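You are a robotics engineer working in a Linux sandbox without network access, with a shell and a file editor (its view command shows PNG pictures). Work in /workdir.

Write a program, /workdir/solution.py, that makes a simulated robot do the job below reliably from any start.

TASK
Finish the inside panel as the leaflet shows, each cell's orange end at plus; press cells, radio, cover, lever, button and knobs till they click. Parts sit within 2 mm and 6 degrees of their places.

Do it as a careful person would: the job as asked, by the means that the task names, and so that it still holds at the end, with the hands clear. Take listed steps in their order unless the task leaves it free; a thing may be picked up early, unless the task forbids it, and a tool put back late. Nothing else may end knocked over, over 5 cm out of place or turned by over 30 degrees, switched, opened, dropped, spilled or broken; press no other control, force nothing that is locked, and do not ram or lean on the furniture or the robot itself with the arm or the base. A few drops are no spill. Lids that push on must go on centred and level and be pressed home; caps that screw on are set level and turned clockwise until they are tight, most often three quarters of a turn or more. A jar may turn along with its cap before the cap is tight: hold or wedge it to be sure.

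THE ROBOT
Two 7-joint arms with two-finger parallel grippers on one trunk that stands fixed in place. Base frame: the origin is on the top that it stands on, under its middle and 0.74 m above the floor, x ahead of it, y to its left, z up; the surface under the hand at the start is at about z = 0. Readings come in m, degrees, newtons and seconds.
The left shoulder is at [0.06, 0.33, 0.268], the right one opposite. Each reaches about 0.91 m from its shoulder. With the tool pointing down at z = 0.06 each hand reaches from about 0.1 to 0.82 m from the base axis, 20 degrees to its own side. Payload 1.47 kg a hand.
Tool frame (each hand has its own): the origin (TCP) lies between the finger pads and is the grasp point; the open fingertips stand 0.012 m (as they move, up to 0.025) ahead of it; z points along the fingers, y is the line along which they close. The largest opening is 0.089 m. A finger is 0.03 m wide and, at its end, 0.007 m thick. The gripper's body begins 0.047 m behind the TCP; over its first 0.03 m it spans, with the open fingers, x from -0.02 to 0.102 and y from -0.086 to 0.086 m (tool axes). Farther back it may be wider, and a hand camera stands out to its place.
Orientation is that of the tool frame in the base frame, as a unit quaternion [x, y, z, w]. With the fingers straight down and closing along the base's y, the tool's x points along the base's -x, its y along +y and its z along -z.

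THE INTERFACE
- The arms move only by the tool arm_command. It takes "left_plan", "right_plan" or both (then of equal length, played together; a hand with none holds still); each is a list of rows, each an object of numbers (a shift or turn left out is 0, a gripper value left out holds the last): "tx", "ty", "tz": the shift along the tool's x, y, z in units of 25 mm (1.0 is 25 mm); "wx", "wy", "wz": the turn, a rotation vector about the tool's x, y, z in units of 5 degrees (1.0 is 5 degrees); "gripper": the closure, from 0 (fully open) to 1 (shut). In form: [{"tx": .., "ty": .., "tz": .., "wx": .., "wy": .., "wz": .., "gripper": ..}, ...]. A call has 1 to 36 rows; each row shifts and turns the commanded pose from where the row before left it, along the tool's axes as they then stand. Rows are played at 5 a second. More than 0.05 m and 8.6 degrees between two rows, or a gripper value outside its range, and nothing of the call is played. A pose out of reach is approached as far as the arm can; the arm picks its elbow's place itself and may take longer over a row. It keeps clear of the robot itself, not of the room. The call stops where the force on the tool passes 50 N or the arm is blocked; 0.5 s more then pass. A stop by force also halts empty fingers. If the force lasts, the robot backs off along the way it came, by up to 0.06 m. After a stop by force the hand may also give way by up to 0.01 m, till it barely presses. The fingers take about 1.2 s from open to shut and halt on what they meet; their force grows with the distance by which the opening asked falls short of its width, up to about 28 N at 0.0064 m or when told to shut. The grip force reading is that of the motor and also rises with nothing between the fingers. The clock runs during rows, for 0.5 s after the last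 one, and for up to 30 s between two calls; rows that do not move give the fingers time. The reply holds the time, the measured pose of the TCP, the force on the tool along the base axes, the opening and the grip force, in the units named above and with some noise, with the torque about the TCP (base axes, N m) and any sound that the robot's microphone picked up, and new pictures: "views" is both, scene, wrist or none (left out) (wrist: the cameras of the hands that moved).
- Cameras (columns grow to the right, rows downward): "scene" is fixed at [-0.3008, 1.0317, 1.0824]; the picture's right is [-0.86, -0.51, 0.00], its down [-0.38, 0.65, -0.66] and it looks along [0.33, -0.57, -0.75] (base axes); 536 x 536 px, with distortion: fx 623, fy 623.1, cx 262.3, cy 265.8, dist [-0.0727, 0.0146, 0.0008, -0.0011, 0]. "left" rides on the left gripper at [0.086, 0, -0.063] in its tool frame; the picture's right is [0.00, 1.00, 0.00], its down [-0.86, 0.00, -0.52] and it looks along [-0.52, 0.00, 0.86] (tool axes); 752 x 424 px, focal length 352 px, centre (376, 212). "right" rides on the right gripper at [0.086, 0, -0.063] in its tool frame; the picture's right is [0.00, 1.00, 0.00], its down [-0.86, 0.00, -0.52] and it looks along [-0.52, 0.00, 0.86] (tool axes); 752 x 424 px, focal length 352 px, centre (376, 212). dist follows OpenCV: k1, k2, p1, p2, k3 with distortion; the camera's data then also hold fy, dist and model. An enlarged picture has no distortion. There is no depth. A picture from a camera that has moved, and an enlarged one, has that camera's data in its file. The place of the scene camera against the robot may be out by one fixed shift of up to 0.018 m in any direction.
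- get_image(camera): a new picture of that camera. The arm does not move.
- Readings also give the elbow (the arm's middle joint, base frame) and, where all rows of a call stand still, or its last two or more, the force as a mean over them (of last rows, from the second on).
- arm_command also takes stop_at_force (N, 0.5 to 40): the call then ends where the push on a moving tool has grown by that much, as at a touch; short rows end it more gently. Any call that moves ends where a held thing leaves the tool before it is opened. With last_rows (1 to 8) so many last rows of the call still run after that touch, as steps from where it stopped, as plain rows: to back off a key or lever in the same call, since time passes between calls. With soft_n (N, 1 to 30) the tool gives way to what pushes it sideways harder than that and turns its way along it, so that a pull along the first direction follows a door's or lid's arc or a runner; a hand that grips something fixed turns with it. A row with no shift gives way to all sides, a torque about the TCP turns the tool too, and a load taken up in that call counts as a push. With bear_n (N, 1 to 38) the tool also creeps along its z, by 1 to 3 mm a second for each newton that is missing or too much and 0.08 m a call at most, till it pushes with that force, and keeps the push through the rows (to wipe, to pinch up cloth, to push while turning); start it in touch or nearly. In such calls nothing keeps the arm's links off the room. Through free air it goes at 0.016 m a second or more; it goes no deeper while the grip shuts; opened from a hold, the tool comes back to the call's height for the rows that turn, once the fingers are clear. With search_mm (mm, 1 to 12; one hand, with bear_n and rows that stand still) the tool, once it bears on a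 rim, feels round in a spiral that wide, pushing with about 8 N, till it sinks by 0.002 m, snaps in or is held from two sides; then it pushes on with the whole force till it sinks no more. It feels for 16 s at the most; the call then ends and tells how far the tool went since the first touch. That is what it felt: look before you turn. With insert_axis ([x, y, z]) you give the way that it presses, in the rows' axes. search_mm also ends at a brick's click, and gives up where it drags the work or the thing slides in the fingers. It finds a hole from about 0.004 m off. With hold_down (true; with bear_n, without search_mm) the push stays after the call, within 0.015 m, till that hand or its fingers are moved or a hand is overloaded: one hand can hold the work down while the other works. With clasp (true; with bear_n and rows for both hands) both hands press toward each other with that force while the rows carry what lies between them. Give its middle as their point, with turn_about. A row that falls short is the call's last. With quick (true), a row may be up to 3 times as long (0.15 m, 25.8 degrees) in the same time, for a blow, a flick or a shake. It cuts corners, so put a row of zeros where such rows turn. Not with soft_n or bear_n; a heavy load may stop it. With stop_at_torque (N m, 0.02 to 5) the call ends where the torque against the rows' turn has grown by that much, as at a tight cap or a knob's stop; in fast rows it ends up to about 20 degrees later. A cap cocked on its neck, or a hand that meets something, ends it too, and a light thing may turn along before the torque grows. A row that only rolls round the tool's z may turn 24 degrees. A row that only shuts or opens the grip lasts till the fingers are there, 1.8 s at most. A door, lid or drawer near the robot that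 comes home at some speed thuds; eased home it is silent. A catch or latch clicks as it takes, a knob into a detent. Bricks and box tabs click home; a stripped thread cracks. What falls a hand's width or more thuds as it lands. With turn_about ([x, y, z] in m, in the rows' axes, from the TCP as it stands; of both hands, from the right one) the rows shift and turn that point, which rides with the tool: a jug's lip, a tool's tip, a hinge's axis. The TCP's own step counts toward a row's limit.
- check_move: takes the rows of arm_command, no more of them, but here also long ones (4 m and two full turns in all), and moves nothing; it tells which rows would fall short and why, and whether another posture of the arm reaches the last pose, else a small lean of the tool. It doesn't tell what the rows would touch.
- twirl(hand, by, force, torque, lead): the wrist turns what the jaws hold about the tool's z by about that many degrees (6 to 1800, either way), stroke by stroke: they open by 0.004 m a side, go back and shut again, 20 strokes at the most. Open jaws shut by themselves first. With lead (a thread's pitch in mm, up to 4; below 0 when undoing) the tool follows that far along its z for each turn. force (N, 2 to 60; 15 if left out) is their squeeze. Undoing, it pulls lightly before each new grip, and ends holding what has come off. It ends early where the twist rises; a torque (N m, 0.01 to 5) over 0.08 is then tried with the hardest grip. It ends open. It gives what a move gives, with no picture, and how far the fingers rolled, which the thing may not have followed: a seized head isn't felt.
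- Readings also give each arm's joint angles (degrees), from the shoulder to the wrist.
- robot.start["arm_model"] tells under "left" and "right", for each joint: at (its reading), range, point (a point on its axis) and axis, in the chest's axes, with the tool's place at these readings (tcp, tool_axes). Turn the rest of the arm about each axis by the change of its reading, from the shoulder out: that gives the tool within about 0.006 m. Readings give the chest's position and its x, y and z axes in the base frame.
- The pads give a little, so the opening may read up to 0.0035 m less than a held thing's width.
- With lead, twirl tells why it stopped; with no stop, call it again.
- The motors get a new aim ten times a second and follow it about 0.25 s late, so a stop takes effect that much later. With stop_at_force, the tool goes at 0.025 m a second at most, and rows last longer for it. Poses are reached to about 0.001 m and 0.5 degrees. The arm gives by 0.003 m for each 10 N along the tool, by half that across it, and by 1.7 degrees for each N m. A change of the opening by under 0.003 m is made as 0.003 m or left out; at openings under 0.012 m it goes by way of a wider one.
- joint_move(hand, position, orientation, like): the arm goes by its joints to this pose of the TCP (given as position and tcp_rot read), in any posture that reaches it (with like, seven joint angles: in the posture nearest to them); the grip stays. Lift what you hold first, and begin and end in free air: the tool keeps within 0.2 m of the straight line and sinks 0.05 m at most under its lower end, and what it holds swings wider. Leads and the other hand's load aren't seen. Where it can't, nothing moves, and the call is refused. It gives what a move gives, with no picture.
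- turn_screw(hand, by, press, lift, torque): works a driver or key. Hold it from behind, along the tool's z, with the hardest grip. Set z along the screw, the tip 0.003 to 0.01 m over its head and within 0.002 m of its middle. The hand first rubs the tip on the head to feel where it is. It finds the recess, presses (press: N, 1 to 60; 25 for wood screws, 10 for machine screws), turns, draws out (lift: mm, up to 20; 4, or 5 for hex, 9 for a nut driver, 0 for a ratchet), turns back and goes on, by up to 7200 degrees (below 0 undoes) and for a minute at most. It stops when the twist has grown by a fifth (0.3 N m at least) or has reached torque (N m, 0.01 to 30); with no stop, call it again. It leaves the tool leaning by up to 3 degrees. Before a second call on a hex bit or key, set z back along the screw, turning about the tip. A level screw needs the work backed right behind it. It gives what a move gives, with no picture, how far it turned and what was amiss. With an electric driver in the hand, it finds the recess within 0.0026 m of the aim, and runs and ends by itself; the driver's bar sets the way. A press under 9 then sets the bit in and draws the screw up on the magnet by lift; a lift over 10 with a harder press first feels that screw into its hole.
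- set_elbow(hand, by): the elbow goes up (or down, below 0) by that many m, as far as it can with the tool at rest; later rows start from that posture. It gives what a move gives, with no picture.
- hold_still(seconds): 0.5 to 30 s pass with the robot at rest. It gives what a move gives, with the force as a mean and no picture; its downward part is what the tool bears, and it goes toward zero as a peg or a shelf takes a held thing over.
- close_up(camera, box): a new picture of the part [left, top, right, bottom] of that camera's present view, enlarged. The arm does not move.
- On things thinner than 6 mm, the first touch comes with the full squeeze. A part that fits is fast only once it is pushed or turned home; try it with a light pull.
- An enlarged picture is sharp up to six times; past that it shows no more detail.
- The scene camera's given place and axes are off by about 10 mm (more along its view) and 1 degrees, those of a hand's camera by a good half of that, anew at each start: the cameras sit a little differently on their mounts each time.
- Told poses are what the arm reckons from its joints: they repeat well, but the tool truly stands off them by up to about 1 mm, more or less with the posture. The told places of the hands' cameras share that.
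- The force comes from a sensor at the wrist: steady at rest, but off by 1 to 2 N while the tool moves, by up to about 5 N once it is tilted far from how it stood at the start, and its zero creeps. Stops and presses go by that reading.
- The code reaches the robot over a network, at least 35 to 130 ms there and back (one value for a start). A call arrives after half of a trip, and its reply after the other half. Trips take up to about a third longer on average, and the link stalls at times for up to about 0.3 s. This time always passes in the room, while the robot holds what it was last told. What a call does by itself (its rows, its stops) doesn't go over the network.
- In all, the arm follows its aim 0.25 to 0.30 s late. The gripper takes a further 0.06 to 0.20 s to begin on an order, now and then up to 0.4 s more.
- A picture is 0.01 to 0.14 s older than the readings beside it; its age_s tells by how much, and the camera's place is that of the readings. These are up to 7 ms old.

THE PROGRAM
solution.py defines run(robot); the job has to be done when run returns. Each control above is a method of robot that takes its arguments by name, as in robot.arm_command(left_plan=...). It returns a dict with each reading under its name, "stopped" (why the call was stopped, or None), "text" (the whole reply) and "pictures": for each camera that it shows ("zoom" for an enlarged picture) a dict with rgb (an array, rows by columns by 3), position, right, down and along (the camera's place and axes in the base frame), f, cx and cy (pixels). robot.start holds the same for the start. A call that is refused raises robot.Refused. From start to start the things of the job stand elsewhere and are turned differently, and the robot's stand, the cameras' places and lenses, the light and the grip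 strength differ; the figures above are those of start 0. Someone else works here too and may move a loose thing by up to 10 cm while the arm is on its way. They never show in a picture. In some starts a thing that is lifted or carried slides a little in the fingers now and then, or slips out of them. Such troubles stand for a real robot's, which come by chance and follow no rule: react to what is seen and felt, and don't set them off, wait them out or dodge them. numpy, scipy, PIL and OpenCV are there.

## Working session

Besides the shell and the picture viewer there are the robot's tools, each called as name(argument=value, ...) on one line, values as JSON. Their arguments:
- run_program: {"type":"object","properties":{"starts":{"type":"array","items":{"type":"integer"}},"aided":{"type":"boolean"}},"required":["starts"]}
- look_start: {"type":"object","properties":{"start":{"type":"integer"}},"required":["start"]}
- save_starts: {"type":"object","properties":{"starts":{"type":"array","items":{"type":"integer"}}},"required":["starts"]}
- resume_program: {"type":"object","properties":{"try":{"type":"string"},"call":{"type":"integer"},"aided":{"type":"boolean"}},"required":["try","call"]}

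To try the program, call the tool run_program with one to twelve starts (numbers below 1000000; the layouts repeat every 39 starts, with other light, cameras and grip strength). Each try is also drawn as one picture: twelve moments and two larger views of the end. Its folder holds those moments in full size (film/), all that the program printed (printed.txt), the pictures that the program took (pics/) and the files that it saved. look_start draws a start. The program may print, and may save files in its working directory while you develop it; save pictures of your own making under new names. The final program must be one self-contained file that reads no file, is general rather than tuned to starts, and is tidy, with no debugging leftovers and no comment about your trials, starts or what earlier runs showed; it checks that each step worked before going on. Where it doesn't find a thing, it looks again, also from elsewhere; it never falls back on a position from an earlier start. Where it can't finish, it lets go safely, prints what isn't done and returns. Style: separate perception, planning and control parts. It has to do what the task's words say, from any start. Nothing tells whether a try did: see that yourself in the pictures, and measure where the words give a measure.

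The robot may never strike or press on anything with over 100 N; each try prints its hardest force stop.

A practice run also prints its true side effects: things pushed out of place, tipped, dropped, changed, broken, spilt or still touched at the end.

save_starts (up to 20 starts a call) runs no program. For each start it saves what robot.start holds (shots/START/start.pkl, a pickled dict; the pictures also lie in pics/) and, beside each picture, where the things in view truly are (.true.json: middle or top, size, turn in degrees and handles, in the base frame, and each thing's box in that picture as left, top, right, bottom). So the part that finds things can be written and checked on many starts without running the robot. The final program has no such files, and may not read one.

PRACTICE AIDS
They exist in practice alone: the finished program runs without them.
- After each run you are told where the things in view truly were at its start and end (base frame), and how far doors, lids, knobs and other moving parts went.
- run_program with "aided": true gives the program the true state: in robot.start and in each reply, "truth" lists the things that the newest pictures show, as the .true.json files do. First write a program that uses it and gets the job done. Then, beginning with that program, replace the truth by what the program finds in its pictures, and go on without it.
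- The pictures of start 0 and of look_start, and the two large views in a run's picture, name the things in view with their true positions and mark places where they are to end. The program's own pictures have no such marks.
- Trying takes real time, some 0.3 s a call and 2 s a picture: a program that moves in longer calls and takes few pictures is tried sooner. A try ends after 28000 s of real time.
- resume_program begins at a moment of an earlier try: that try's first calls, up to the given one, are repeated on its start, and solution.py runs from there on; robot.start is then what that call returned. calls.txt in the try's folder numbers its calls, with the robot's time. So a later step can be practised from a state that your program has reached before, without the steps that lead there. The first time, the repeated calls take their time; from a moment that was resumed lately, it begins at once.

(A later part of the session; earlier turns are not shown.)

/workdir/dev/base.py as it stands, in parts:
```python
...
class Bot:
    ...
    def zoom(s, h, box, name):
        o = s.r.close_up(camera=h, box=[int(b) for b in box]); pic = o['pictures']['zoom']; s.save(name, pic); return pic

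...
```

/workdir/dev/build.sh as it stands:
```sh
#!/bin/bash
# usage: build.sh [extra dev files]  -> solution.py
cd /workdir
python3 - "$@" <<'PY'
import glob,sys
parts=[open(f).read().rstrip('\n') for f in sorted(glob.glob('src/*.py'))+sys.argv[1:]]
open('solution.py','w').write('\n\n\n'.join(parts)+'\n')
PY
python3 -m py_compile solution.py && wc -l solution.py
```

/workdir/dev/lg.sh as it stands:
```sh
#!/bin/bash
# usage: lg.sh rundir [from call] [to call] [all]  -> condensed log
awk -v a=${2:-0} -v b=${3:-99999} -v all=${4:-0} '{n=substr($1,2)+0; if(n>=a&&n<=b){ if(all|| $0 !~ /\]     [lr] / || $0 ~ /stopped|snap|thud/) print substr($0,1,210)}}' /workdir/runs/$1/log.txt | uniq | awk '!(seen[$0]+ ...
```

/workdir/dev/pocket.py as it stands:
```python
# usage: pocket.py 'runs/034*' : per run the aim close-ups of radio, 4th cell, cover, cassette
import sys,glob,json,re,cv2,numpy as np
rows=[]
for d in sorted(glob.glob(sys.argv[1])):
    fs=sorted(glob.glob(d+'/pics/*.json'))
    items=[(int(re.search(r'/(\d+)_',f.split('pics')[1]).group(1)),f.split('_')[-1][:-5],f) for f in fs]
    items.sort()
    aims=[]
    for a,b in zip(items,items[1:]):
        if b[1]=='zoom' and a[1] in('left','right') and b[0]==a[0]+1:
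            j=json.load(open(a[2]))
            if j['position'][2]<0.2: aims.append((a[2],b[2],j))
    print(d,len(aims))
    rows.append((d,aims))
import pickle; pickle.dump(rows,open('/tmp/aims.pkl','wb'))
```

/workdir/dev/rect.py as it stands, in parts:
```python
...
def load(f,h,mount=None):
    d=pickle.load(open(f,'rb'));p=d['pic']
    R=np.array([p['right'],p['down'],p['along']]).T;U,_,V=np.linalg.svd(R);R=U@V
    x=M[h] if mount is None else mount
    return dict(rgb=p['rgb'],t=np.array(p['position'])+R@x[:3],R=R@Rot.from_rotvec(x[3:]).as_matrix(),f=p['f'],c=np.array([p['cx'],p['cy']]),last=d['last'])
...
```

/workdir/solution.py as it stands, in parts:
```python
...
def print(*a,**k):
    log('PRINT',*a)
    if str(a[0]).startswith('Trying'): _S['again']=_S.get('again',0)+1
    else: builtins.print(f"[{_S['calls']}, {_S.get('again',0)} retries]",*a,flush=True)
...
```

run_program(starts=[297,180,258,76])

```text
start 297: the program ran to its end; ended at 842 s after 440 calls; force stops 0; side effects: none; picture: runs/049_start297/film.png
truly, at the start (base frame, m): cell carrier middle [0.252, -0.032, 0.011], turned -93.0 degrees; return spring cassette middle [0.365, 0.304, 0.009], turned 75.0 degrees; lever spindle middle [0.136, 0.651, 0.025], turned -79.0 degrees; radio module middle [0.409, 0.599, 0.005], turned -119.0 degrees; alkaline cell middle [0.159, 0.093, 0.012], turned -93.0 degrees; alkaline cell middle [0.156, 0.045, 0.012], turned 87.0 degrees; alkaline cell middle [0.154, -0.003, 0.012], turned 87.0 degrees; alkaline cell middle [0.152, -0.051, 0.012], turned -93.0 degrees; cell cover middle [0.508, -0.071, 0.009], turned -43.0 degrees; paddle lever middle [0.394, 0.184, 0.01], turned -105.0 degrees; thumb turn knob middle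 [0.169, 0.318, 0.013], turned -20.0 degrees; privacy turn knob middle [0.379, 0.482, 0.013], turned -130.0 degrees; inside panel leaflet middle [0.573, 0.263, 0.133], turned -85.0 degrees; lever parts board middle [0.185, 0.584, 0.013], turned -79.0 degrees; inside panel housing middle [0.27, 0.25, 0.022], turned -90.0 degrees; cell board middle [0.155, 0.02, 0.005], turned -93.0 degrees
truly, at the end (base frame, m): return spring cassette middle [0.27, 0.261, 0.034], turned 90.0 degrees; radio module middle [0.27, 0.21, 0.033], turned 90.0 degrees; cell cover middle [0.27, 0.14, 0.044], turned 90.0 degrees; paddle lever middle [0.27, 0.236, 0.059], turned -90.0 degrees; lever button middle [0.27, 0.262, 0.075], turned 105.0 degrees; thumb turn knob middle [0.27, 0.318, 0.039], turned 91.0 degrees; privacy turn knob middle [0.27, 0.366, 0.039], turned -90.0 degrees; lever parts board middle [0.185, 0.584, 0.013], turned -79.0 degrees
[438, 0 retries] All parts are fitted.
[440, 0 retries] end clock 841.6 cpu 198 wall 1046

start 180: the program ran to its end; ended at 851 s after 434 calls; force stops 1, the hardest at 53 N; side effects: none; picture: runs/049_start180/film.png
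truly, at the start (base frame, m): cell carrier middle [0.252, -0.032, 0.011], turned -93.0 degrees; return spring cassette middle [0.365, 0.304, 0.009], turned 75.0 degrees; radio module middle [0.409, 0.599, 0.005], turned -119.0 degrees; alkaline cell middle [0.159, 0.093, 0.012], turned -93.0 degrees; alkaline cell middle [0.156, 0.045, 0.012], turned 87.0 degrees; alkaline cell middle [0.154, -0.003, 0.012], turned 87.0 degrees; alkaline cell middle [0.152, -0.051, 0.012], turned -93.0 degrees; cell cover middle [0.508, -0.071, 0.009], turned -43.0 degrees; paddle lever middle [0.394, 0.184, 0.01], turned -105.0 degrees; lever button middle [0.158, 0.253, 0.007], turned 109.0 degrees; thumb turn knob middle [0.169, 0.318, 0.013], turned -20.0 degrees; privacy turn knob middle [0.379, 0.482, 0.013], turned -130.0 degrees; lever parts board middle [0.185, 0.584, 0.013], turned -79.0 degrees; inside panel leaflet middle [0.573, 0.263, 0.133], turned -85.0 degrees; inside panel housing middle [0.27, 0.25, 0.022], turned -90.0 degrees; cell board middle [0.155, 0.02, 0.005], turned -93.0 degrees
truly, at the end (base frame, m): return spring cassette middle [0.27, 0.262, 0.034], turned 90.0 degrees; radio module middle [0.27, 0.21, 0.033], turned 90.0 degrees; cell cover middle [0.27, 0.14, 0.044], turned -90.0 degrees; paddle lever middle [0.27, 0.236, 0.059], turned -91.0 degrees; lever button middle [0.27, 0.262, 0.075], turned 151.0 degrees; thumb turn knob middle [0.27, 0.318, 0.039], turned 90.0 degrees; privacy turn knob middle [0.27, 0.366, 0.039], turned -90.0 degrees; lever parts board middle [0.185, 0.584, 0.013], turned -79.0 degrees
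[432, 0 retries] All parts are fitted.
[434, 0 retries] end clock 851.1 cpu 186 wall 1069

start 258: the program ran to its end; ended at 848 s after 433 calls; force stops 0; side effects: none; picture: runs/049_start258/film.png
truly, at the start (base frame, m): cell carrier middle [0.252, -0.032, 0.011], turned -93.0 degrees; return spring cassette middle [0.365, 0.304, 0.009], turned 75.0 degrees; radio module middle [0.409, 0.599, 0.005], turned -119.0 degrees; alkaline cell middle [0.159, 0.093, 0.012], turned -93.0 degrees; alkaline cell middle [0.156, 0.045, 0.012], turned 87.0 degrees; alkaline cell middle [0.154, -0.003, 0.012], turned 87.0 degrees; alkaline cell middle [0.152, -0.051, 0.012], turned -93.0 degrees; cell cover middle [0.508, -0.071, 0.009], turned -43.0 degrees; paddle lever middle [0.394, 0.184, 0.01], turned -105.0 degrees; lever button middle [0.158, 0.253, 0.007], turned 109.0 degrees; thumb turn knob middle [0.169, 0.318, 0.013], turned -20.0 degrees; privacy turn knob middle [0.379, 0.482, 0.013], turned -130.0 degrees; inside panel leaflet middle [0.573, 0.263, 0.133], turned -85.0 degrees; inside panel housing middle [0.27, 0.25, 0.022], turned -90.0 degrees; cell board middle [0.155, 0.02, 0.005], turned -93.0 degrees
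truly, at the end (base frame, m): return spring cassette middle [0.271, 0.262, 0.034], turned 90.0 degrees; radio module middle [0.27, 0.21, 0.034], turned 90.0 degrees; cell cover middle [0.27, 0.14, 0.044], turned 90.0 degrees; paddle lever middle [0.271, 0.236, 0.059], turned -89.0 degrees; lever button middle [0.27, 0.262, 0.075], turned 151.0 degrees; thumb turn knob middle [0.27, 0.318, 0.039], turned 90.0 degrees; privacy turn knob middle [0.27, 0.366, 0.039], turned -90.0 degrees; lever parts board middle [0.185, 0.584, 0.013], turned -79.0 degrees
[431, 0 retries] All parts are fitted.
[433, 0 retries] end clock 847.9 cpu 186 wall 1020

start 76: the program ran to its end; ended at 1160 s after 552 calls; force stops 0; side effects: none; picture: runs/049_start76/film.png
truly, at the start (base frame, m): cell carrier middle [0.032, -0.206, 0.011], turned 86.0 degrees; return spring cassette middle [0.081, 0.166, 0.009], turned -168.0 degrees; lever spindle middle [0.178, 0.444, 0.025], turned -87.0 degrees; radio module middle [0.4, 0.395, 0.005], turned 67.0 degrees; alkaline cell middle [0.199, -0.182, 0.012], turned -90.0 degrees; alkaline cell middle [0.199, -0.23, 0.012], turned 90.0 degrees; alkaline cell middle [0.199, -0.278, 0.012], turned 90.0 degrees; alkaline cell middle [0.199, -0.326, 0.012], turned -90.0 degrees; cell cover middle [0.304, -0.214, 0.009], turned 81.0 degrees; paddle lever middle [0.181, 0.299, 0.017], turned 97.0 degrees; lever button middle [0.091, 0.235, 0.007], turned -5.0 degrees; thumb turn knob middle [0.376, 0.489, 0.013], turned -76.0 degrees; privacy turn knob middle [0.348, 0.026, 0.013], turned -113.0 degrees; inside panel leaflet middle [0.514, 0.12, 0.133], turned -83.0 degrees; inside panel housing middle [0.22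, 0.05, 0.022], turned -90.0 degrees; cell board middle [0.199, -0.255, 0.005], turned -90.0 degrees
truly, at the end (base frame, m): return spring cassette middle [0.22, 0.062, 0.034], turned -90.0 degrees; cell cover middle [0.22, -0.06, 0.044], turned 90.0 degrees; paddle lever middle [0.22, 0.036, 0.059], turned -90.0 degrees; lever button middle [0.22, 0.062, 0.075], turned -134.0 degrees; thumb turn knob middle [0.22, 0.118, 0.039], turned -90.0 degrees; privacy turn knob middle [0.22, 0.166, 0.039], turned 90.0 degrees
[549, 3 retries] All parts are fitted.
[552, 3 retries] end clock 1160.1 cpu 318 wall 1451
```

```bash
cd /workdir; for r in 049_start297 049_start180 049_start258; do dev/lg.sh $r | grep -a -E "plan_rescue|plan_set_down" | cut -c1-130; done; dev/lg.sh 049_start76 | grep -a -E "PRINT|plan_rescue|SURVEY" | cut -c1-130; dev/lg.sh 049_start180 0 999 1 | grep -a -i -E "stop_at_force=40" | cut -c1-170; dev/lg.sh 049_start297 | grep -a -A22 "ADVANCE spindle" | head -26 | cut -c1-150
```

```text
[285 504.3]   plan_rescue 7s right cost 11.6 tilt 45 w 26.6 open 41 short 0.0 grip [  -0.   -12.8   32.3 -100.8 -100.8  -41.8]
[297 544.3]   plan_set_down 1s right cost 1.7 tilt 7 w 26.9 open 35 short 0 grip [  -0.1  -12.7   32.4 -100.3 -100.8  -42.7]
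[303 564.7]   plan_rescue 2s None
[269 485.7]   plan_rescue 7s right cost 11.6 tilt 45 w 26.6 open 41 short 0.0 grip [  -0.   -12.8   32.3 -100.8 -100.8  -41.8]
[281 520.5]   plan_set_down 1s right cost 1.6 tilt 6 w 26.7 open 35 short 0 grip [   0.   -12.2   34.  -100.8 -101.4  -41.5]
[287 540.9]   plan_rescue 3s None
[266 491.0]   plan_rescue 3s None
[266 491.0]   plan_rescue 7s right cost 11.7 tilt 45 w 26.6 open 41 short 0.0 grip [  -0.   -12.8   32.3 -100.8 -100.8  -41.8]
[281 527.3]   plan_set_down 1s right cost 1.6 tilt 6 w 26.9 open 35 short 0 grip [  -0.   -13.4   33.6 -101.4 -100.7  -41.7]
[287 549.4]   plan_rescue 2s None
[35 46.4] SURVEY 14s [('EASEL', [513.0, 120.0]), ('FIXTURE', [220.0, 50.0]), ('HOUSING', [220.0, 50.0]), ('PARTS_BOARD', [216.0, 3
[286 558.4] PRINT Trying again: the cassette slipped out of the fingers.
[319 632.2]   plan_rescue 2s None
[373 763.3] PRINT Trying again: the lever has moved in the fingers.
[499 1039.0] PRINT Trying again: the thumb knob slipped out of the fingers.
[549 1152.6] PRINT All parts are fitted.
[552 1160.1] PRINT end clock 1160.1 cpu 318 wall 1451
[337 628.3]     l rows11 stop_at_force=40 p [271.  261.9  98.7] e [0. 0. 0.] gap 0.0 F [-0.3  0.5  1. ] stopped in row 10  snap 
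[367 704.4]     r rows11 stop_at_force=40 p [270.4 262.  106.2] e [0. 0. 0.] gap 0.0 F [0.3 0.2 2.9] stopped in row 10  snap 
[400 771.2]     l rows11 stop_at_force=40 p [272.  367.3  76.6] e [0. 0. 0.] gap 0.0 F [-0.7  0.7  1.9] stopped in row 9 ( snap 
[281 496.0] ADVANCE spindle
[281 496.0]   plan_look 1s right cost 5.8 tilt 10 w 88.8 open 89 short 0.0 grip [ 193.5  189.1  165.1 -151.1   87.3   13.2]
[285 504.3]   recognise 8s [156. 254.] [24. 24.] ['thumb knob', 'button', 'privacy knob'] -> ('button', 0.82, False, array([158.1, 251. ,   7. ]), 0, 
[285 504.3]   plan_rescue 7s right cost 11.6 tilt 45 w 26.6 open 41 short 0.0 grip [  -0.   -12.8   32.3 -100.8 -100.8  -41.8]
[292 536.2]   confirm thumb knob [-2.5  1.5 -0.1 -0.  -0.1  0.4] 0.81 [167.7 318.   12.8]
[297 544.3]   in hand thumb knob [-0.3  0.5  0.   0.2 -0.5  0.3] sup 0.55 0.64
[297 544.3] ADVANCE spindle
[297 544.3]   plan_set_down 1s right cost 1.7 tilt 7 w 26.9 open 35 short 0 grip [  -0.1  -12.7   32.4 -100.3 -100.8  -42.7]
[303 564.7] ADVANCE spindle
[303 564.7]   plan_rescue 2s None
[303 564.7]   plan_take 1s left cost 11.3 tilt 0 w 8.0 open 22 short 0.0 grip [ -0.    0.   47.8 180.    0.    0. ]
[309 577.1]   confirm spindle [-0.1  1.4  0.1 -0.1 -0.1  0.2] 0.88 [136.6 651.   25.1]
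[314 585.0]   in hand spindle [ 0.5  0.  -0.1  0.1  0.2 -0.2] sup 0.81 0.85
[314 585.0] ADVANCE spindle
[314 585.0]   plan_put 0s left cost 4.7 tilt 0 w 8.0 open 12 short 4 grip [ -0.6   0.2  47.4 179.8  -0.2  -0.2]
[318 589.3]   in hand spindle [ 0.   0.  -0.2  0.  -1.1  0.1] sup 0.83 0.89
[318 589.3]   socket housing moved [ 0.2 -0.4  0.  -0.   0.  -0.2] sup [0.47, 0.51] base [ 0.7  0.5  0.   0.   0.  -0.2] at [270.5 261.4  20. ]
[320 593.2]     l rows15 stop_at_force=6 p [270.6 262.4  88.5] e [0. 0. 0.] gap 8.0 F [-0.2  0.2  0.2] stopped in row 6 (  
[321 600.4]     l rows4 bear_n=6 search_mm=3.5 p [269.8 261.   68. ] e [0. 0. 0.] gap 8.0 F [-0.1  1.3  0.8] stopped in row 4 (left hand): it sank and
[321 600.4]   lowered to 0.79
[323 603.4] ADVANCE lever
[323 603.4]   plan_take 1s left cost 9.0 tilt 20 w 35.0 open 49 short 0.0 grip [  -0.    -0.    45.3 -127.3  127.3    0. ]
[328 609.3]   confirm lever [ 2.1  0.6  0.2 -0.3  0.  -0.7] 1.02 [394.1 183.3   9.8]
[333 618.3]   in hand lever [-0.1 -0.5  0.3 -0.8  0.5 -0.5] sup 0.67 0.86
[333 618.3] ADVANCE lever
[333 618.3]   plan_put 0s left cost 3.7 tilt 1 w 35.2 open 39 short 0 grip [  -0.2   -0.4   45.7 -126.5  127.    -0.3]
```

```bash
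cd /workdir; awk 'length>120' src/*.py; dev/build.sh; md5sum solution.py; grep -n -i -E "debug|todo|open\(|pickle|truth|imwrite|_wrap" solution.py; cp -r src dev/src_050; tail -122 solution.py | sed -n 1,85p
```

```text
2832 solution.py
a6b3b816192527279ad87fcdebaf287b  solution.py
        carrier, = self.world.home(CARRIER)
        if confirm(self.scout.look_at_table(hand, carrier, 8), carrier) is None:
            self.world.unseat(carrier)
            raise Setback('the carrier has left its pocket')


# ======================================================================================
# The job
# ======================================================================================

class Job:
    MOVES = 30                  # the most that are spent on one part
    CRAMPED = 30.0              # from this cost on, a part is pushed into the open before it is taken

    def __init__(self, robot):
        self.world = World(robot.start)
        self.rig, self.planner = Rig(robot, self.world), Planner(self.world)
        self.mover = Mover(self.rig, self.planner)
        self.scout = Scout(self.mover)
        self.fitter = Fitter(self.scout)
        self.adopted = False    # whether the part in work was last pressed where it had fallen
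        self.pushes, self.fresh_starts, self.rescues = 0, 4, 6

    def holder(self):
        return next((hand for hand, load in self.world.loads.items() if load), None)

    def get_bearings(self):
        for hand in OTHER:
            tool = self.rig.tool(hand)
            self.rig.slide(hand, shift(z=max(0, 330 - tool[2, 3])) @ tool, step=40)
        for _ in range(3):
            self.scout.survey()
            if self.world.housing and self.world.with_shape(EASEL):
                return
        if not self.world.housing:
            raise GiveUp('the housing is nowhere to be seen')

    def fetch(self, kind, place):
        thing = self.scout.find(kind)
        seat = seat_under(kind, thing.pose, self.world)
        stand = self.planner.plan_take(thing, place) if seat is None or self.adopted else None
        self.adopted = not stand and seat is not None
        cramped = not stand or (stand.cost > self.CRAMPED and not thing.leaning)
        if cramped and seat is None and self.pushes < 3 and (way_out := self.planner.plan_push(thing)):
            self.pushes += 1
            self.fitter.push(thing, *way_out)
        elif stand:
            self.fitter.take(thing, stand)
        elif self.adopted:
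            self.fitter.adopt(thing, seat)
        elif self.fresh_starts:
            self.fresh_starts, self.planner.refused = self.fresh_starts - 1, []
            self.scout.survey()
        else:
            raise GiveUp(f'no way was found to take the {kind.name}')

    def rescue(self):
        """A part that the tall ones would shut in, and the stand in which to take it while there is room; or None."""
        self.scout.look_into(self.world.in_the_lane)
        for thing in filter(self.world.in_the_lane, self.world.loose(*STEPS)):
            if self.rescues and (stand := self.planner.plan_rescue(thing)):
                self.rescues -= 1
                return thing, stand
        return None

    def advance(self, kind):
        """The next move that brings a part nearer to its seat."""
        if self.world.riders and self.world.home(CARRIER):
            return self.world.reseat(*self.world.home(CARRIER))
        if proud := [thing for thing in self.world.home(kind) if thing.proud]:
            return self.fitter.press(proud[0])
        hand, place = self.holder(), self.world.housing.pose @ self.world.free_seats(kind)[0]
        if not hand:
            rescue = self.rescue() if kind is SPINDLE else None
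            return self.fitter.take(*rescue) if rescue else self.fetch(kind, place)
        self.scout.expect(kind)
        if self.world.loads[hand].kind is kind and self.world.loads[hand].sound:
            if stand := self.planner.plan_put(hand, place):
                return self.fitter.insert(stand)
            if stands := self.planner.plan_exchange(hand, place):
                return self.fitter.exchange(*stands)
        return self.fitter.set_down(hand)

    def install(self, kind):
        """Fills one more seat of the kind, unless an earlier step comes undone meanwhile."""
```

run_program(starts=[302,304,305,306,307,308,309,310,311,312,313,314])

```text
start 302: the program ran to its end; ended at 811 s after 427 calls; force stops 0; side effects: none; picture: runs/050_start302/film.png
truly, at the start (base frame, m): cell carrier middle [0.396, -0.06, 0.011], turned 13.0 degrees; return spring cassette middle [0.411, 0.081, 0.009], turned -54.0 degrees; lever spindle middle [0.254, 0.537, 0.025], turned -94.0 degrees; alkaline cell middle [0.177, -0.086, 0.012], turned -72.0 degrees; alkaline cell middle [0.192, -0.131, 0.012], turned 108.0 degrees; alkaline cell middle [0.207, -0.177, 0.012], turned 108.0 degrees; alkaline cell middle [0.222, -0.222, 0.012], turned -72.0 degrees; cell cover middle [0.541, -0.201, 0.009], turned -177.0 degrees; paddle lever middle [0.397, 0.224, 0.01], turned -160.0 degrees; lever button middle [0.521, 0.498, 0.007], turned 122.0 degrees; thumb turn knob middle [0.314, 0.427, 0.018], turned 102.0 degrees; privacy turn knob middle [0.144, 0.514, 0.013], turned -40.0 degrees; inside panel leaflet middle [0.591, 0.122, 0.133], turned -83.0 degrees; lever parts board middle [0.284, 0.46, 0.013], turned -94.0 degrees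; inside panel housing middle [0.27, 0.15, 0.022], turned -90.0 degrees; cell board middle [0.2, -0.155, 0.005], turned -72.0 degrees
truly, at the end (base frame, m): return spring cassette middle [0.27, 0.162, 0.034], turned -90.0 degrees; radio module middle [0.27, 0.11, 0.033], turned -90.0 degrees; cell cover middle [0.27, 0.04, 0.044], turned -90.0 degrees; paddle lever middle [0.27, 0.136, 0.059], turned -90.0 degrees; lever button middle [0.27, 0.162, 0.075], turned -30.0 degrees; thumb turn knob middle [0.27, 0.218, 0.039], turned -90.0 degrees; privacy turn knob middle [0.27, 0.266, 0.039], turned -90.0 degrees
All parts are fitted.

start 304: the program ran to its end; ended at 985 s after 497 calls; force stops 0; side effects: none; picture: runs/050_start304/film.png
truly, at the start (base frame, m): cell carrier middle [0.334, -0.431, 0.011], turned 5.0 degrees; return spring cassette middle [0.375, 0.135, 0.009], turned 55.0 degrees; radio module middle [0.36, -0.207, 0.005], turned 4.0 degrees; alkaline cell middle [0.127, -0.437, 0.012], turned -103.0 degrees; alkaline cell middle [0.117, -0.484, 0.012], turned 77.0 degrees; alkaline cell middle [0.106, -0.531, 0.012], turned 77.0 degrees; alkaline cell middle [0.095, -0.577, 0.012], turned -103.0 degrees; cell cover middle [0.43, -0.58, 0.009], turned -118.0 degrees; paddle lever middle [0.28, 0.11, 0.02], turned 164.0 degrees; lever button middle [0.334, -0.057, 0.007], turned -94.0 degrees; thumb turn knob middle [0.069, 0.194, 0.013], turned 146.0 degrees; privacy turn knob middle [0.065, -0.069, 0.013], turned -69.0 degrees; inside panel leaflet middle [0.519, -0.277, 0.133], turned -84.0 degrees; cell board middle [0.111, -0.508, 0.005], turned -103.0 degrees; lever parts board middle [0.232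, 0.112, 0.013], turned -93.0 degrees; inside panel housing middle [0.22, -0.2, 0.022], turned -90.0 degrees
truly, at the end (base frame, m): return spring cassette middle [0.22, -0.189, 0.034], turned -90.0 degrees; radio module middle [0.22, -0.24, 0.034], turned -90.0 degrees; cell cover middle [0.22, -0.31, 0.044], turned -90.0 degrees; paddle lever middle [0.22, -0.214, 0.059], turned -90.0 degrees; lever button middle [0.22, -0.188, 0.075], turned 120.0 degrees; thumb turn knob middle [0.22, -0.132, 0.039], turned -90.0 degrees; privacy turn knob middle [0.22, -0.084, 0.039], turned -90.0 degrees
All parts are fitted.

start 305: the program ran to its end; ended at 987 s after 482 calls; force stops 0; side effects: none; picture: runs/050_start305/film.png
truly, at the start (base frame, m): cell carrier middle [0.417, -0.241, 0.011], turned -4.0 degrees; return spring cassette middle [0.295, 0.122, 0.009], turned -32.0 degrees; lever spindle middle [0.175, 0.586, 0.025], turned -85.0 degrees; radio module middle [0.337, 0.198, 0.005], turned -68.0 degrees; alkaline cell middle [0.147, -0.04, 0.012], turned -87.0 degrees; alkaline cell middle [0.15, -0.088, 0.012], turned 93.0 degrees; alkaline cell middle [0.152, -0.136, 0.012], turned 93.0 degrees; alkaline cell middle [0.154, -0.184, 0.012], turned -87.0 degrees; cell cover middle [0.373, -0.048, 0.009], turned -56.0 degrees; paddle lever middle [0.042, 0.588, 0.01], turned 152.0 degrees; lever button middle [0.331, 0.574, 0.007], turned -154.0 degrees; thumb turn knob middle [0.24, 0.475, 0.018], turned -35.0 degrees; privacy turn knob middle [0.214, 0.621, 0.018], turned -169.0 degrees; inside panel leaflet middle [0.503, 0.299, 0.133], turned -82.0 degrees; inside panel housing middle [0.22, 0.2, 0.022],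 turned -90.0 degrees; lever parts board middle [0.217, 0.515, 0.013], turned -85.0 degrees
truly, at the end (base frame, m): return spring cassette middle [0.22, 0.212, 0.034], turned 90.0 degrees; radio module middle [0.22, 0.16, 0.033], turned -90.0 degrees; cell cover middle [0.22, 0.09, 0.044], turned 90.0 degrees; paddle lever middle [0.22, 0.186, 0.059], turned -89.0 degrees; lever button middle [0.22, 0.212, 0.075], turned 151.0 degrees; thumb turn knob middle [0.22, 0.268, 0.039], turned -90.0 degrees; privacy turn knob middle [0.22, 0.316, 0.039], turned 90.0 degrees
Trying again: the cover slipped out of the fingers.
Trying again: the cassette slipped out of the fingers.
Trying again: the privacy knob did not find its socket.
Trying again: the privacy knob has moved in the fingers.
Trying again: the privacy knob slipped out of the fingers.
All parts are fitted.

start 306: the program ran to its end; ended at 891 s after 447 calls; force stops 0; side effects: none; picture: runs/050_start306/film.png
truly, at the start (base frame, m): cell carrier middle [0.347, -0.398, 0.011], turned 41.0 degrees; return spring cassette middle [0.118, -0.089, 0.009], turned -75.0 degrees; radio module middle [0.131, -0.25, 0.005], turned -87.0 degrees; alkaline cell middle [0.232, -0.412, 0.012], turned -118.0 degrees; alkaline cell middle [0.209, -0.455, 0.012], turned 62.0 degrees; alkaline cell middle [0.186, -0.497, 0.012], turned 62.0 degrees; alkaline cell middle [0.164, -0.539, 0.012], turned -118.0 degrees; cell cover middle [0.363, -0.27, 0.009], turned 82.0 degrees; paddle lever middle [0.22, 0.333, 0.01], turned -26.0 degrees; lever button middle [0.183, -0.146, 0.007], turned 171.0 degrees; thumb turn knob middle [0.098, 0.234, 0.013], turned 64.0 degrees; privacy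 turn knob middle [0.379, -0.086, 0.013], turned -81.0 degrees; inside panel leaflet middle [0.577, -0.191, 0.133], turned -92.0 degrees; inside panel housing middle [0.27, -0.15, 0.022], turned -90.0 degrees; lever parts board middle [0.285, 0.175, 0.013], turned -90.0 degrees; cell board middle [0.197, -0.477, 0.005], turned -118.0 degrees
truly, at the end (base frame, m): return spring cassette middle [0.271, -0.138, 0.034], turned -90.0 degrees; cell cover middle [0.27, -0.26, 0.044], turned 90.0 degrees; paddle lever middle [0.271, -0.164, 0.059], turned -90.0 degrees; lever button middle [0.27, -0.138, 0.075], turned -150.0 degrees; thumb turn knob middle [0.27, -0.082, 0.039], turned 90.0 degrees; privacy turn knob middle [0.27, -0.034, 0.039], turned 90.0 degrees
Trying again: the radio slipped out of the fingers.
Trying again: the privacy knob has moved in the fingers.
All parts are fitted.

start 307: the program ran to its end; ended at 876 s after 455 calls; force stops 0; side effects: none; picture: runs/050_start307/film.png
truly, at the start (base frame, m): cell carrier middle [0.386, -0.133, 0.011], turned 92.0 degrees; return spring cassette middle [0.368, 0.021, 0.009], turned -36.0 degrees; lever spindle middle [0.248, 0.442, 0.025], turned -92.0 degrees; radio module middle [0.159, 0.039, 0.005], turned 141.0 degrees; alkaline cell middle [0.238, -0.188, 0.012], turned -110.0 degrees; alkaline cell middle [0.221, -0.233, 0.012], turned 70.0 degrees; alkaline cell middle [0.205, -0.278, 0.012], turned 70.0 degrees; alkaline cell middle [0.188, -0.323, 0.012], turned -110.0 degrees; cell cover middle [0.339, -0.25, 0.009], turned 100.0 degrees; paddle lever middle [0.079, 0.081, 0.01], turned -59.0 degrees; lever button middle [0.201, 0.53, 0.007],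 turned 153.0 degrees; thumb turn knob middle [0.408, 0.419, 0.013], turned -138.0 degrees; privacy turn knob middle [0.287, 0.418, 0.015], turned 84.0 degrees; inside panel leaflet middle [0.587, -0.022, 0.133], turned -95.0 degrees; lever parts board middle [0.28, 0.365, 0.013], turned -92.0 degrees; inside panel housing middle [0.27, 0.05, 0.022], turned -90.0 degrees
truly, at the end (base frame, m): cell carrier middle [0.271, -0.06, 0.031], turned -90.0 degrees; return spring cassette middle [0.271, 0.062, 0.034], turned 90.0 degrees; radio module middle [0.27, 0.01, 0.033], turned 90.0 degrees; alkaline cell middle [0.271, -0.028, 0.03], turned -90.0 degrees; cell cover middle [0.283, -0.06, 0.045], turned -89.0 degrees; paddle lever middle [0.27, 0.036, 0.059], turned -90.0 degrees; lever button middle [0.27, 0.062, 0.075], turned -59.0 degrees; thumb turn knob middle [0.27, 0.118, 0.039], turned -90.0 degrees; privacy turn knob middle [0.27, 0.166, 0.039], turned -90.0 degrees
Trying again: the cell slipped out of the fingers.
Trying again: the cover has moved in the fingers.
The cover is down on its seat, but no click was heard.
Trying again: the cassette has moved in the fingers.
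All parts are fitted.

start 308: the program ran to its end; ended at 925 s after 475 calls; force stops 0; side effects: none; picture: runs/050_start308/film.png
truly, at the start (base frame, m): cell carrier middle [0.403, -0.021, 0.011], turned 106.0 degrees; return spring cassette middle [0.108, 0.182, 0.009], turned -15.0 degrees; lever spindle middle [0.25, 0.45, 0.025], turned -90.0 degrees; radio module middle [0.448, 0.217, 0.005], turned 67.0 degrees; alkaline cell middle [0.145, -0.069, 0.012], turned -76.0 degrees; alkaline cell middle [0.156, -0.116, 0.012], turned 104.0 degrees; alkaline cell middle [0.167, -0.162, 0.012], turned 104.0 degrees; alkaline cell middle [0.179, -0.209, 0.012], turned -76.0 degrees; cell cover middle [0.348, -0.3, 0.009], turned -115.0 degrees; paddle lever middle [0.416, 0.345, 0.01], turned 141.0 degrees; lever button middle [0.191, 0.303, 0.007], turned 120.0 degrees; thumb turn knob middle [0.34, 0.466, 0.018], turned -20.0 degrees; privacy turn knob middle [0.42, 0.152, 0.013], turned -82.0 degrees; inside panel leaflet middle [0.574, -0.058, 0.133], turned -94.0 degrees; inside panel housing middle [0.27, 0.05, 0.022], turned -90.0 degrees; lever parts board middle [0.285, 0.375, 0.013], turned -90.0 degrees
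truly, at the end (base frame, m): return spring cassette middle [0.27, 0.062, 0.034], turned -90.0 degrees; radio module middle [0.27, 0.01, 0.033], turned -90.0 degrees; cell cover middle [0.27, -0.06, 0.044], turned -90.0 degrees; paddle lever middle [0.27, 0.036, 0.059], turned -90.0 degrees; lever button middle [0.27, 0.062, 0.075], turned -180.0 degrees; thumb turn knob middle [0.27, 0.118, 0.039], turned -90.0 degrees; privacy turn knob middle [0.27, 0.166, 0.039], turned 90.0 degrees
Trying again: the cover slipped out of the fingers.
Trying again: the lever slipped out of the fingers.
All parts are fitted.

start 309: the program ran to its end; ended at 896 s after 455 calls; force stops 0; side effects: none; picture: runs/050_start309/film.png
truly, at the start (base frame, m): cell carrier middle [0.304, -0.383, 0.011], turned -37.0 degrees; return spring cassette middle [0.379, -0.006, 0.009], turned -81.0 degrees; lever spindle middle [0.288, 0.34, 0.025], turned -90.0 degrees; radio module middle [0.41, -0.11, 0.005], turned 144.0 degrees; alkaline cell middle [0.166, -0.232, 0.012], turned 91.0 degrees; alkaline cell middle [0.167, -0.28, 0.012], turned 91.0 degrees; alkaline cell middle [0.167, -0.328, 0.012], turned -89.0 degrees; cell cover middle [0.292, -0.555, 0.009], turned -145.0 degrees; paddle lever middle [0.082, 0.136, 0.01], turned -96.0 degrees; thumb turn knob middle [0.433, 0.42, 0.013], turned 110.0 degrees; privacy turn knob middle [0.436, 0.098, 0.013], turned 11.0 degrees; inside panel leaflet middle [0.604, 0.04, 0.133], turned -92.0 degrees; inside panel housing middle [0.27, -0.05, 0.022], turned -90.0 degrees; lever parts board middle [0.323, 0.264, 0.013], turned -90.0 degrees
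truly, at the end (base frame, m): return spring cassette middle [0.27, -0.038, 0.034], turned -90.0 degrees; radio module middle [0.27, -0.09, 0.033], turned -90.0 degrees; cell cover middle [0.271, -0.16, 0.044], turned 90.0 degrees; paddle lever middle [0.27, -0.064, 0.059], turned -90.0 degrees; lever button middle [0.27, -0.038, 0.075], turned 136.0 degrees; thumb turn knob middle [0.27, 0.018, 0.039], turned -90.0 degrees; privacy turn knob middle [0.27, 0.066, 0.039], turned -90.0 degrees
Trying again: the fingers missed the cover.
Trying again: the cover slipped out of the fingers.
All parts are fitted.

start 310: the program ran to its end; ended at 1096 s after 515 calls; force stops 1, the hardest at 50 N; side effects: none; picture: runs/050_start310/film.png
truly, at the start (base frame, m): cell carrier middle [0.032, -0.206, 0.011], turned 86.0 degrees; return spring cassette middle [0.081, 0.166, 0.009], turned -167.0 degrees; radio module middle [0.399, 0.395, 0.005], turned 67.0 degrees; alkaline cell middle [0.199, -0.182, 0.012], turned -90.0 degrees; alkaline cell middle [0.199, -0.23, 0.012], turned 90.0 degrees; alkaline cell middle [0.199, -0.278, 0.012], turned 90.0 degrees; alkaline cell middle [0.199, -0.326, 0.012], turned -90.0 degrees; cell cover middle [0.305, -0.214, 0.009], turned 81.0 degrees; paddle lever middle [0.181, 0.299, 0.017], turned 97.0 degrees; lever button middle [0.091, 0.235, 0.007], turned -5.0 degrees; thumb turn knob middle [0.376, 0.489, 0.013], turned -76.0 degrees; privacy turn knob middle [0.348, 0.026, 0.013], turned -113.0 degrees; inside panel leaflet middle [0.514, 0.12, 0.133], turned -83.0 degrees; parts bin middle [0.85, 0.34, 0.148], turned 90.0 degrees; parts bin middle [0.85, 0.47, 0.148], turned 90.0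 degrees; inside panel housing middle [0.22, 0.05, 0.022], turned -90.0 degrees
truly, at the end (base frame, m): return spring cassette middle [0.22, 0.062, 0.034], turned 90.0 degrees; radio module middle [0.22, 0.01, 0.033], turned -91.0 degrees; cell cover middle [0.22, -0.06, 0.044], turned 90.0 degrees; paddle lever middle [0.22, 0.036, 0.059], turned -90.0 degrees; lever button middle [0.22, 0.062, 0.075], turned -46.0 degrees; thumb turn knob middle [0.22, 0.118, 0.039], turned 90.0 degrees; privacy turn knob middle [0.22, 0.166, 0.039], turned 90.0 degrees
Trying again: the carrier lies a little otherwise than it seemed.
Trying again: the lever lies a little otherwise than it seemed.
All parts are fitted.

start 311: the program ran to its end; ended at 926 s after 473 calls; force stops 0; side effects: none; picture: runs/050_start311/film.png
truly, at the start (base frame, m): cell carrier middle [0.326, -0.228, 0.011], turned -70.0 degrees; return spring cassette middle [0.447, 0.348, 0.009], turned 118.0 degrees; radio module middle [0.155, 0.165, 0.005], turned -14.0 degrees; alkaline cell middle [0.109, -0.003, 0.012], turned -77.0 degrees; alkaline cell middle [0.12, -0.049, 0.012], turned 103.0 degrees; alkaline cell middle [0.131, -0.096, 0.012], turned 103.0 degrees; alkaline cell middle [0.142, -0.143, 0.012], turned -77.0 degrees; cell cover middle [0.384, -0.059, 0.009], turned -125.0 degrees; lever button middle [0.36, 0.075, 0.007], turned -92.0 degrees; thumb turn knob middle [0.369, 0.488, 0.013], turned 118.0 degrees; privacy turn knob middle [0.362, 0.598, 0.013], turned 103.0 degrees; inside panel leaflet middle [0.584, 0.087, 0.133], turned -95.0 degrees; inside panel housing middle [0.27, 0.15, 0.022], turned -90.0 degrees; lever parts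 board middle [0.234, 0.457, 0.013], turned -85.0 degrees; cell board middle [0.126, -0.074, 0.005], turned -77.0 degrees
truly, at the end (base frame, m): return spring cassette middle [0.271, 0.162, 0.034], turned 91.0 degrees; radio module middle [0.271, 0.11, 0.033], turned -90.0 degrees; cell cover middle [0.27, 0.04, 0.044], turned 90.0 degrees; paddle lever middle [0.271, 0.136, 0.059], turned -90.0 degrees; lever button middle [0.27, 0.162, 0.075], turned -59.0 degrees; thumb turn knob middle [0.27, 0.218, 0.039], turned -90.0 degrees; privacy turn knob middle [0.27, 0.266, 0.039], turned -90.0 degrees
Trying again: the fingers missed the radio.
Trying again: the cell slipped out of the fingers.
Trying again: the cassette slipped out of the fingers.
All parts are fitted.

start 312: the program ran to its end; ended at 1059 s after 520 calls; force stops 0; side effects: none; picture: runs/050_start312/film.png
truly, at the start (base frame, m): cell carrier middle [0.352, 0.03, 0.011], turned -75.0 degrees; return spring cassette middle [0.327, 0.156, 0.009], turned 177.0 degrees; radio module middle [0.373, 0.336, 0.005], turned 11.0 degrees; alkaline cell middle [0.097, -0.002, 0.012], turned -83.0 degrees; alkaline cell middle [0.103, -0.049, 0.012], turned 97.0 degrees; alkaline cell middle [0.109, -0.097, 0.012], turned 97.0 degrees; alkaline cell middle [0.114, -0.145, 0.012], turned -83.0 degrees; cell cover middle [0.474, -0.198, 0.009], turned 94.0 degrees; paddle lever middle [0.371, 0.57, 0.01], turned 160.0 degrees; thumb turn knob middle [0.341, 0.437, 0.013], turned -135.0 degrees; privacy turn knob middle [0.299, 0.25, 0.013], turned 165.0 degrees; inside panel leaflet middle [0.547, 0.148, 0.133], turned -95.0 degrees; inside panel housing middle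 [0.22, 0.2, 0.022], turned -90.0 degrees; lever parts board middle [0.118, 0.511, 0.013], turned -96.0 degrees; cell board middle [0.106, -0.074, 0.005], turned -83.0 degrees
truly, at the end (base frame, m): return spring cassette middle [0.22, 0.213, 0.034], turned 90.0 degrees; radio module middle [0.22, 0.161, 0.033], turned -90.0 degrees; cell cover middle [0.22, 0.091, 0.044], turned 90.0 degrees; paddle lever middle [0.22, 0.187, 0.059], turned -90.0 degrees; lever button middle [0.22, 0.213, 0.075], turned -1.0 degrees; thumb turn knob middle [0.22, 0.269, 0.039], turned -90.0 degrees; privacy turn knob middle [0.22, 0.317, 0.039], turned -90.0 degrees
Trying again: the cover has moved in the fingers.
Trying again: the cover has moved in the fingers.
Trying again: the spindle lies a little otherwise than it seemed.
All parts are fitted.

start 313: the program ran to its end; ended at 712 s after 398 calls; force stops 0; side effects: none; picture: runs/050_start313/film.png
truly, at the start (base frame, m): cell carrier middle [0.383, -0.159, 0.011], turned 137.0 degrees; return spring cassette middle [0.167, -0.061, 0.009], turned 82.0 degrees; lever spindle middle [0.237, 0.341, 0.025], turned -90.0 degrees; radio module middle [0.421, 0.004, 0.005], turned 179.0 degrees; alkaline cell middle [0.264, -0.289, 0.012], turned -95.0 degrees; alkaline cell middle [0.26, -0.337, 0.012], turned 85.0 degrees; alkaline cell middle [0.256, -0.384, 0.012], turned 85.0 degrees; alkaline cell middle [0.252, -0.432, 0.012], turned -95.0 degrees; cell cover middle [0.144, -0.45, 0.009], turned 69.0 degrees; paddle lever middle [0.324, 0.455, 0.01], turned 148.0 degrees; lever button middle [0.419, 0.22, 0.007], turned 74.0 degrees; thumb turn knob middle [0.363, -0.009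, 0.013], turned 84.0 degrees; privacy turn knob middle [0.34, 0.099, 0.013], turned 17.0 degrees; inside panel leaflet middle [0.558, -0.02, 0.133], turned -87.0 degrees; inside panel housing middle [0.27, -0.05, 0.022], turned -90.0 degrees; lever parts board middle [0.272, 0.266, 0.013], turned -90.0 degrees
truly, at the end (base frame, m): return spring cassette middle [0.27, -0.038, 0.034], turned -90.0 degrees; radio module middle [0.27, -0.09, 0.033], turned 90.0 degrees; cell cover middle [0.27, -0.16, 0.044], turned 90.0 degrees; paddle lever middle [0.271, -0.064, 0.059], turned -90.0 degrees; lever button middle [0.27, -0.038, 0.075], turned -150.0 degrees; thumb turn knob middle [0.27, 0.018, 0.039], turned 90.0 degrees; privacy turn knob middle [0.27, 0.066, 0.039], turned 90.0 degrees
All parts are fitted.

start 314: the program ran to its end; ended at 767 s after 407 calls; force stops 0; side effects: none; picture: runs/050_start314/film.png
truly, at the start (base frame, m): cell carrier middle [0.383, 0.226, 0.011], turned -137.0 degrees; return spring cassette middle [0.425, 0.526, 0.009], turned 61.0 degrees; lever spindle middle [0.126, 0.621, 0.025], turned -67.0 degrees; radio module middle [0.437, 0.074, 0.005], turned 44.0 degrees; alkaline cell middle [0.291, -0.019, 0.012], turned -103.0 degrees; alkaline cell middle [0.28, -0.066, 0.012], turned 77.0 degrees; alkaline cell middle [0.269, -0.113, 0.012], turned 77.0 degrees; alkaline cell middle [0.258, -0.16, 0.012], turned -103.0 degrees; cell cover middle [0.141, -0.02, 0.009], turned -89.0 degrees; paddle lever middle [0.386, 0.386, 0.01], turned -73.0 degrees; lever button middle [0.292, 0.766, 0.007], turned 123.0 degrees; thumb turn knob middle [0.173, 0.219, 0.013], turned -153.0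 degrees; privacy turn knob middle [0.172, 0.575, 0.018], turned 149.0 degrees; cell board middle [0.274, -0.091, 0.005], turned -103.0 degrees; inside panel leaflet middle [0.599, 0.272, 0.133], turned -86.0 degrees; inside panel housing middle [0.27, 0.25, 0.022], turned -90.0 degrees
truly, at the end (base frame, m): return spring cassette middle [0.27, 0.263, 0.034], turned 90.0 degrees; radio module middle [0.27, 0.211, 0.033], turned -90.0 degrees; cell cover middle [0.27, 0.141, 0.044], turned 90.0 degrees; paddle lever middle [0.27, 0.237, 0.059], turned -90.0 degrees; lever button middle [0.27, 0.263, 0.075], turned 74.0 degrees; thumb turn knob middle [0.27, 0.319, 0.039], turned -90.0 degrees; privacy turn knob middle [0.27, 0.367, 0.039], turned 90.0 degrees
All parts are fitted.
```

```bash
cd /workdir; md5sum solution.py; python3 dev/pocket.py 'runs/050*' | awk '{printf "%s ",$2}'; python3 - <<'EOF'
import pickle,cv2,numpy as np,glob
rows=dict(pickle.load(open('/tmp/aims.pkl','rb')))
print([a[1].split('/')[-1] for a in rows['runs/050_start307']])
print([f.split('/')[-1][:3] for f in sorted(glob.glob('runs/050_start307/pics/*zoom.png'))])
EOF
awk '$1>=205 && $1<=275' runs/050_start307/calls.txt | awk '{printf "%s:%s:%s ",$1,$2,substr($4,1,7)}'; sed -n 1,129p src/e1_rig.py
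```

```text
a6b3b816192527279ad87fcdebaf287b  solution.py
13 13 16 14 15 13 15 13 14 15 13 13 ['090_zoom.json', '119_zoom.json', '159_zoom.json', '191_zoom.json', '246_zoom.json', '276_zoom.json', '300_zoom.json', '307_zoom.json', '339_zoom.json', '344_zoom.json', '366_zoom.json', '393_zoom.json', '423_zoom.json', '457_zoom.json', '489_zoom.json']
['045', '048', '051', '059', '066', '074', '081', '090', '099', '103', '108', '114', '119', '133', '136', '137', '138', '144', '153', '159', '178', '187', '191', '207', '220', '222', '224', '232', '241', '246', '261', '269', '276', '290', '295', '300', '307', '324', '328', '334', '339', '344', '351', '356', '361', '366', '382', '387', '393', '408', '413', '418', '423', '433', '438', '444', '450', '457', '475', '479', '484', '489']
205:399.9:close_u 206:401.3:joint_m 207:402.6:joint_m 208:403.9:arm_com 209:403.9:get_ima 210:404.2:close_u 211:406.5:arm_com 212:408.9:arm_com 213:410.1:arm_com 214:411.9:arm_com 215:413.4:arm_com 216:416.0:joint_m 217:417.2:arm_com 218:420.9:arm_com 219:422.7:arm_com 220:425.1:arm_com 221:427.1:joint_m 222:429.8:joint_m 223:429.9:check_m 224:430.0:close_u 225:431.9:arm_com 226:434.3:arm_com 227:435.2:arm_com 228:436.9:arm_com 229:437.7:arm_com 230:439.2:arm_com 231:441.5:arm_com 232:441.6:close_u 233:443.5:joint_m 234:446.1:joint_m 235:448.7:joint_m 236:449.9:arm_com 237:450.0:get_ima 238:450.1:close_u 239:452.4:arm_com 240:454.6:arm_com 241:455.9:arm_com 242:457.7:arm_com 243:459.1:arm_com 244:461.6:joint_m 245:462.9:arm_com 246:466.7:arm_com 247:468.5:arm_com 248:471.2:arm_com 249:474.0:joint_m 250:474.1:check_m 251:474.2:close_u 252:476.0:arm_com 253:478.9:arm_com 254:480.6:arm_com 255:482.8:arm_com 256:482.9:close_u 257:485.1:joint_m 258:486.5:joint_m 259:487.7:arm_com 260:487.8:get_ima 261:488.0:close_u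 262:490.2:arm_com 263:492.9:joint_m 264:495.5:joint_m 265:496.8:arm_com 266:496.9:get_ima 267:497.0:close_u 268:499.7:arm_com 269:502.2:arm_com 270:504.6:arm_com 271:505.8:arm_com 272:507.7:arm_com 273:509.2:arm_com 274:511.7:joint_m 275:513.0:arm_com # ======================================================================================
# Control: the robot's commands
# ======================================================================================

class Setback(Exception):
    """A step did not go as planned; it may be tried again."""


class Blocked(Setback):
    """An arm cannot go the way that was planned."""


class GiveUp(Exception):
    """The job cannot be finished."""


class Rig:
    """The robot in millimetres and poses. It keeps the world's record of the arms up to date."""

    def __init__(self, robot, world):
        self.robot, self.world = robot, world
        self.mounts = {hand: CAMERA for hand in OTHER}
        self.gains = {hand: np.ones(3) for hand in OTHER}
        self.readings, self.clicks = {}, 0
        self.note(robot.start)
        self.aims = {hand: self.tool(hand) for hand in OTHER}

    def note(self, reply):
        self.readings.update(reply)
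        self.clicks += any(sound in str(reply.get('heard')) for sound in ('snap', 'click'))
        for hand in OTHER:
            self.world.postures[hand] = np.array(self.readings[f'{hand}_joint angles'], float)
            self.world.gaps[hand] = float(np.clip(self.readings[f'{hand}_finger_gap'] * 1000, 0, FULL_GAP))

    def call(self, control, aims=(), **arguments):
        """Aims are the commanded poses that the call should leave; rows count from them, not from the measured ones."""
        try:
            reply = getattr(self.robot, control)(**arguments)
        except self.robot.Refused as refusal:
            raise Blocked(f'the robot refused {control}: {refusal}') from None
        self.note(reply)
        for hand, aim in dict(aims).items():
            followed = not reply['stopped'] and np.less(apart(aim, self.tool(hand)), (3.5, 1.5)).all()
            self.aims[hand] = aim if followed else self.tool(hand)
        for hand, load in self.world.loads.items():
            if load and abs(self.world.gaps[hand] - load.width) > min(2.5, load.width / 2):
                self.note_slip(hand, load)
        return reply

    def note_slip(self, hand, load):
        """The gap has changed round a load: once the fingers have shut, it tells whether they still hold it."""
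        self.note(self.robot.hold_still(seconds=2))
        load.width, load.sound = self.world.gaps[hand], False
        if load.width > 1.2:
            raise Setback(f'the {load.kind.name} has turned in the fingers')
        self.world.loads[hand] = None
        self.world.lose(load.kind, self.tool(hand) @ load.in_tool)
        raise Setback(f'the {load.kind.name} slipped out of the fingers')

    def tool(self, hand):
        rotation = Rotation.from_quat(self.readings[f'{hand}_tcp_rot']).as_matrix()
        return pose(np.array(self.readings[f'{hand}_position']) * 1000, rotation)

    def force(self, hand):
        return np.array(self.readings[f'{hand}_contact_force'], float)

    @staticmethod
    def steps(corners, step):
        """Shifts and turns that lead straight from each pose to the next, each of at most step mm."""
        poses = corners[:1]
        for start, target in zip(corners, corners[1:]):
            way = untwist(inverse(start) @ target)
            count = int(max(norm(way[:3]) / step, norm(way[3:]) / min(step, 8))) + 1
            poses += [start @ twist(way * (k + 1) / count) for k in range(count)]
        return [untwist(inverse(a) @ b) for a, b in zip(poses, poses[1:])]

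    @staticmethod
    def row(step):
        return dict(zip(('tx', 'ty', 'tz', 'wx', 'wy', 'wz'), (step / np.repeat((25, 5), 3)).tolist()))

    def play(self, hand, steps, **options):
        for k in range(0, len(steps), 36):
            aim = functools.reduce(np.matmul, map(twist, steps[k:k + 36]), self.aims[hand])
            rows = list(map(self.row, steps[k:k + 36]))
            reply = self.call('arm_command', {hand: aim}, **{f'{hand}_plan': rows}, **options)
            if reply['stopped']:
                break
        return reply

    def slide(self, hand, *targets, step=20.0, pause=0, **options):
        return self.play(hand, self.steps([self.aims[hand], *targets], step) + [np.zeros(6)] * pause, **options)

    def can_slide(self, hand, *targets):
        """Whether the robot expects to pass these poses, one after the other."""
        rows = list(map(self.row, self.steps([self.aims[hand], *targets], 12)))
        return 'fall short' not in self.robot.check_move(**{f'{hand}_plan': rows[:36]})['text']

    def set_gap(self, hand, gap, pause=0):
        rows = [{'gripper': float(np.clip(1 - gap / FULL_GAP, 0, 1))}] + [{}] * pause
        return self.call('arm_command', {hand: self.aims[hand]}, **{f'{hand}_plan': rows})

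    def swing(self, hand, posture, halvings=4):
        """Goes straight in the joints. A way that the robot refuses is gone in halves, a short one by rows."""
        tool = self.world.arms[hand].tool(posture)
        try:
            return self.call('joint_move', {hand: tool}, hand=hand, position=(tool[:3, 3] / 1000).tolist(),
                             orientation=Rotation.from_matrix(tool[:3, :3]).as_quat().tolist(), like=posture.tolist())
        except Blocked:
            if np.abs(posture - self.world.postures[hand]) @ JOINT_WEIGHTS < 35 and self.can_slide(hand, tool):
                return self.slide(hand, tool, step=12)
            if not halvings:
                raise
        reply = self.swing(hand, (self.world.postures[hand] + posture) / 2, halvings - 1)
        return reply if reply['stopped'] else self.swing(hand, posture, halvings - 1)

    def look(self, hand, points=None, margin=4.0):
        """A picture from the hand's camera, enlarged to show the given points with a margin round them."""
        if points is None:
            picture = self.call('get_image', camera=hand)['pictures'][hand]
        else:
            local = carry(inverse(self.tool(hand) @ self.mounts[hand]), points)
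            depth = np.maximum(local[:, 2:], 20)
            pixels = np.concatenate([(local[:, :2] + side * margin) / depth for side in (1, -1)]) * FOCAL + PICTURE / 2
            low, high = np.clip([pixels.min(axis=0), pixels.max(axis=0)], 0, PICTURE)
            half = PICTURE / 2 * np.clip(((high - low) / PICTURE).max(), 1 / 6, 1)
            middle = np.clip((low + high) / 2, half, PICTURE - half)
            box = np.r_[middle - half, middle + half].round().astype(int).tolist()
            picture = self.call('close_up', camera=hand, box=box)['pictures']['zoom']
        return View(picture, self.tool(hand)[:3, 3], self.mounts[hand], self.gains[hand])
```

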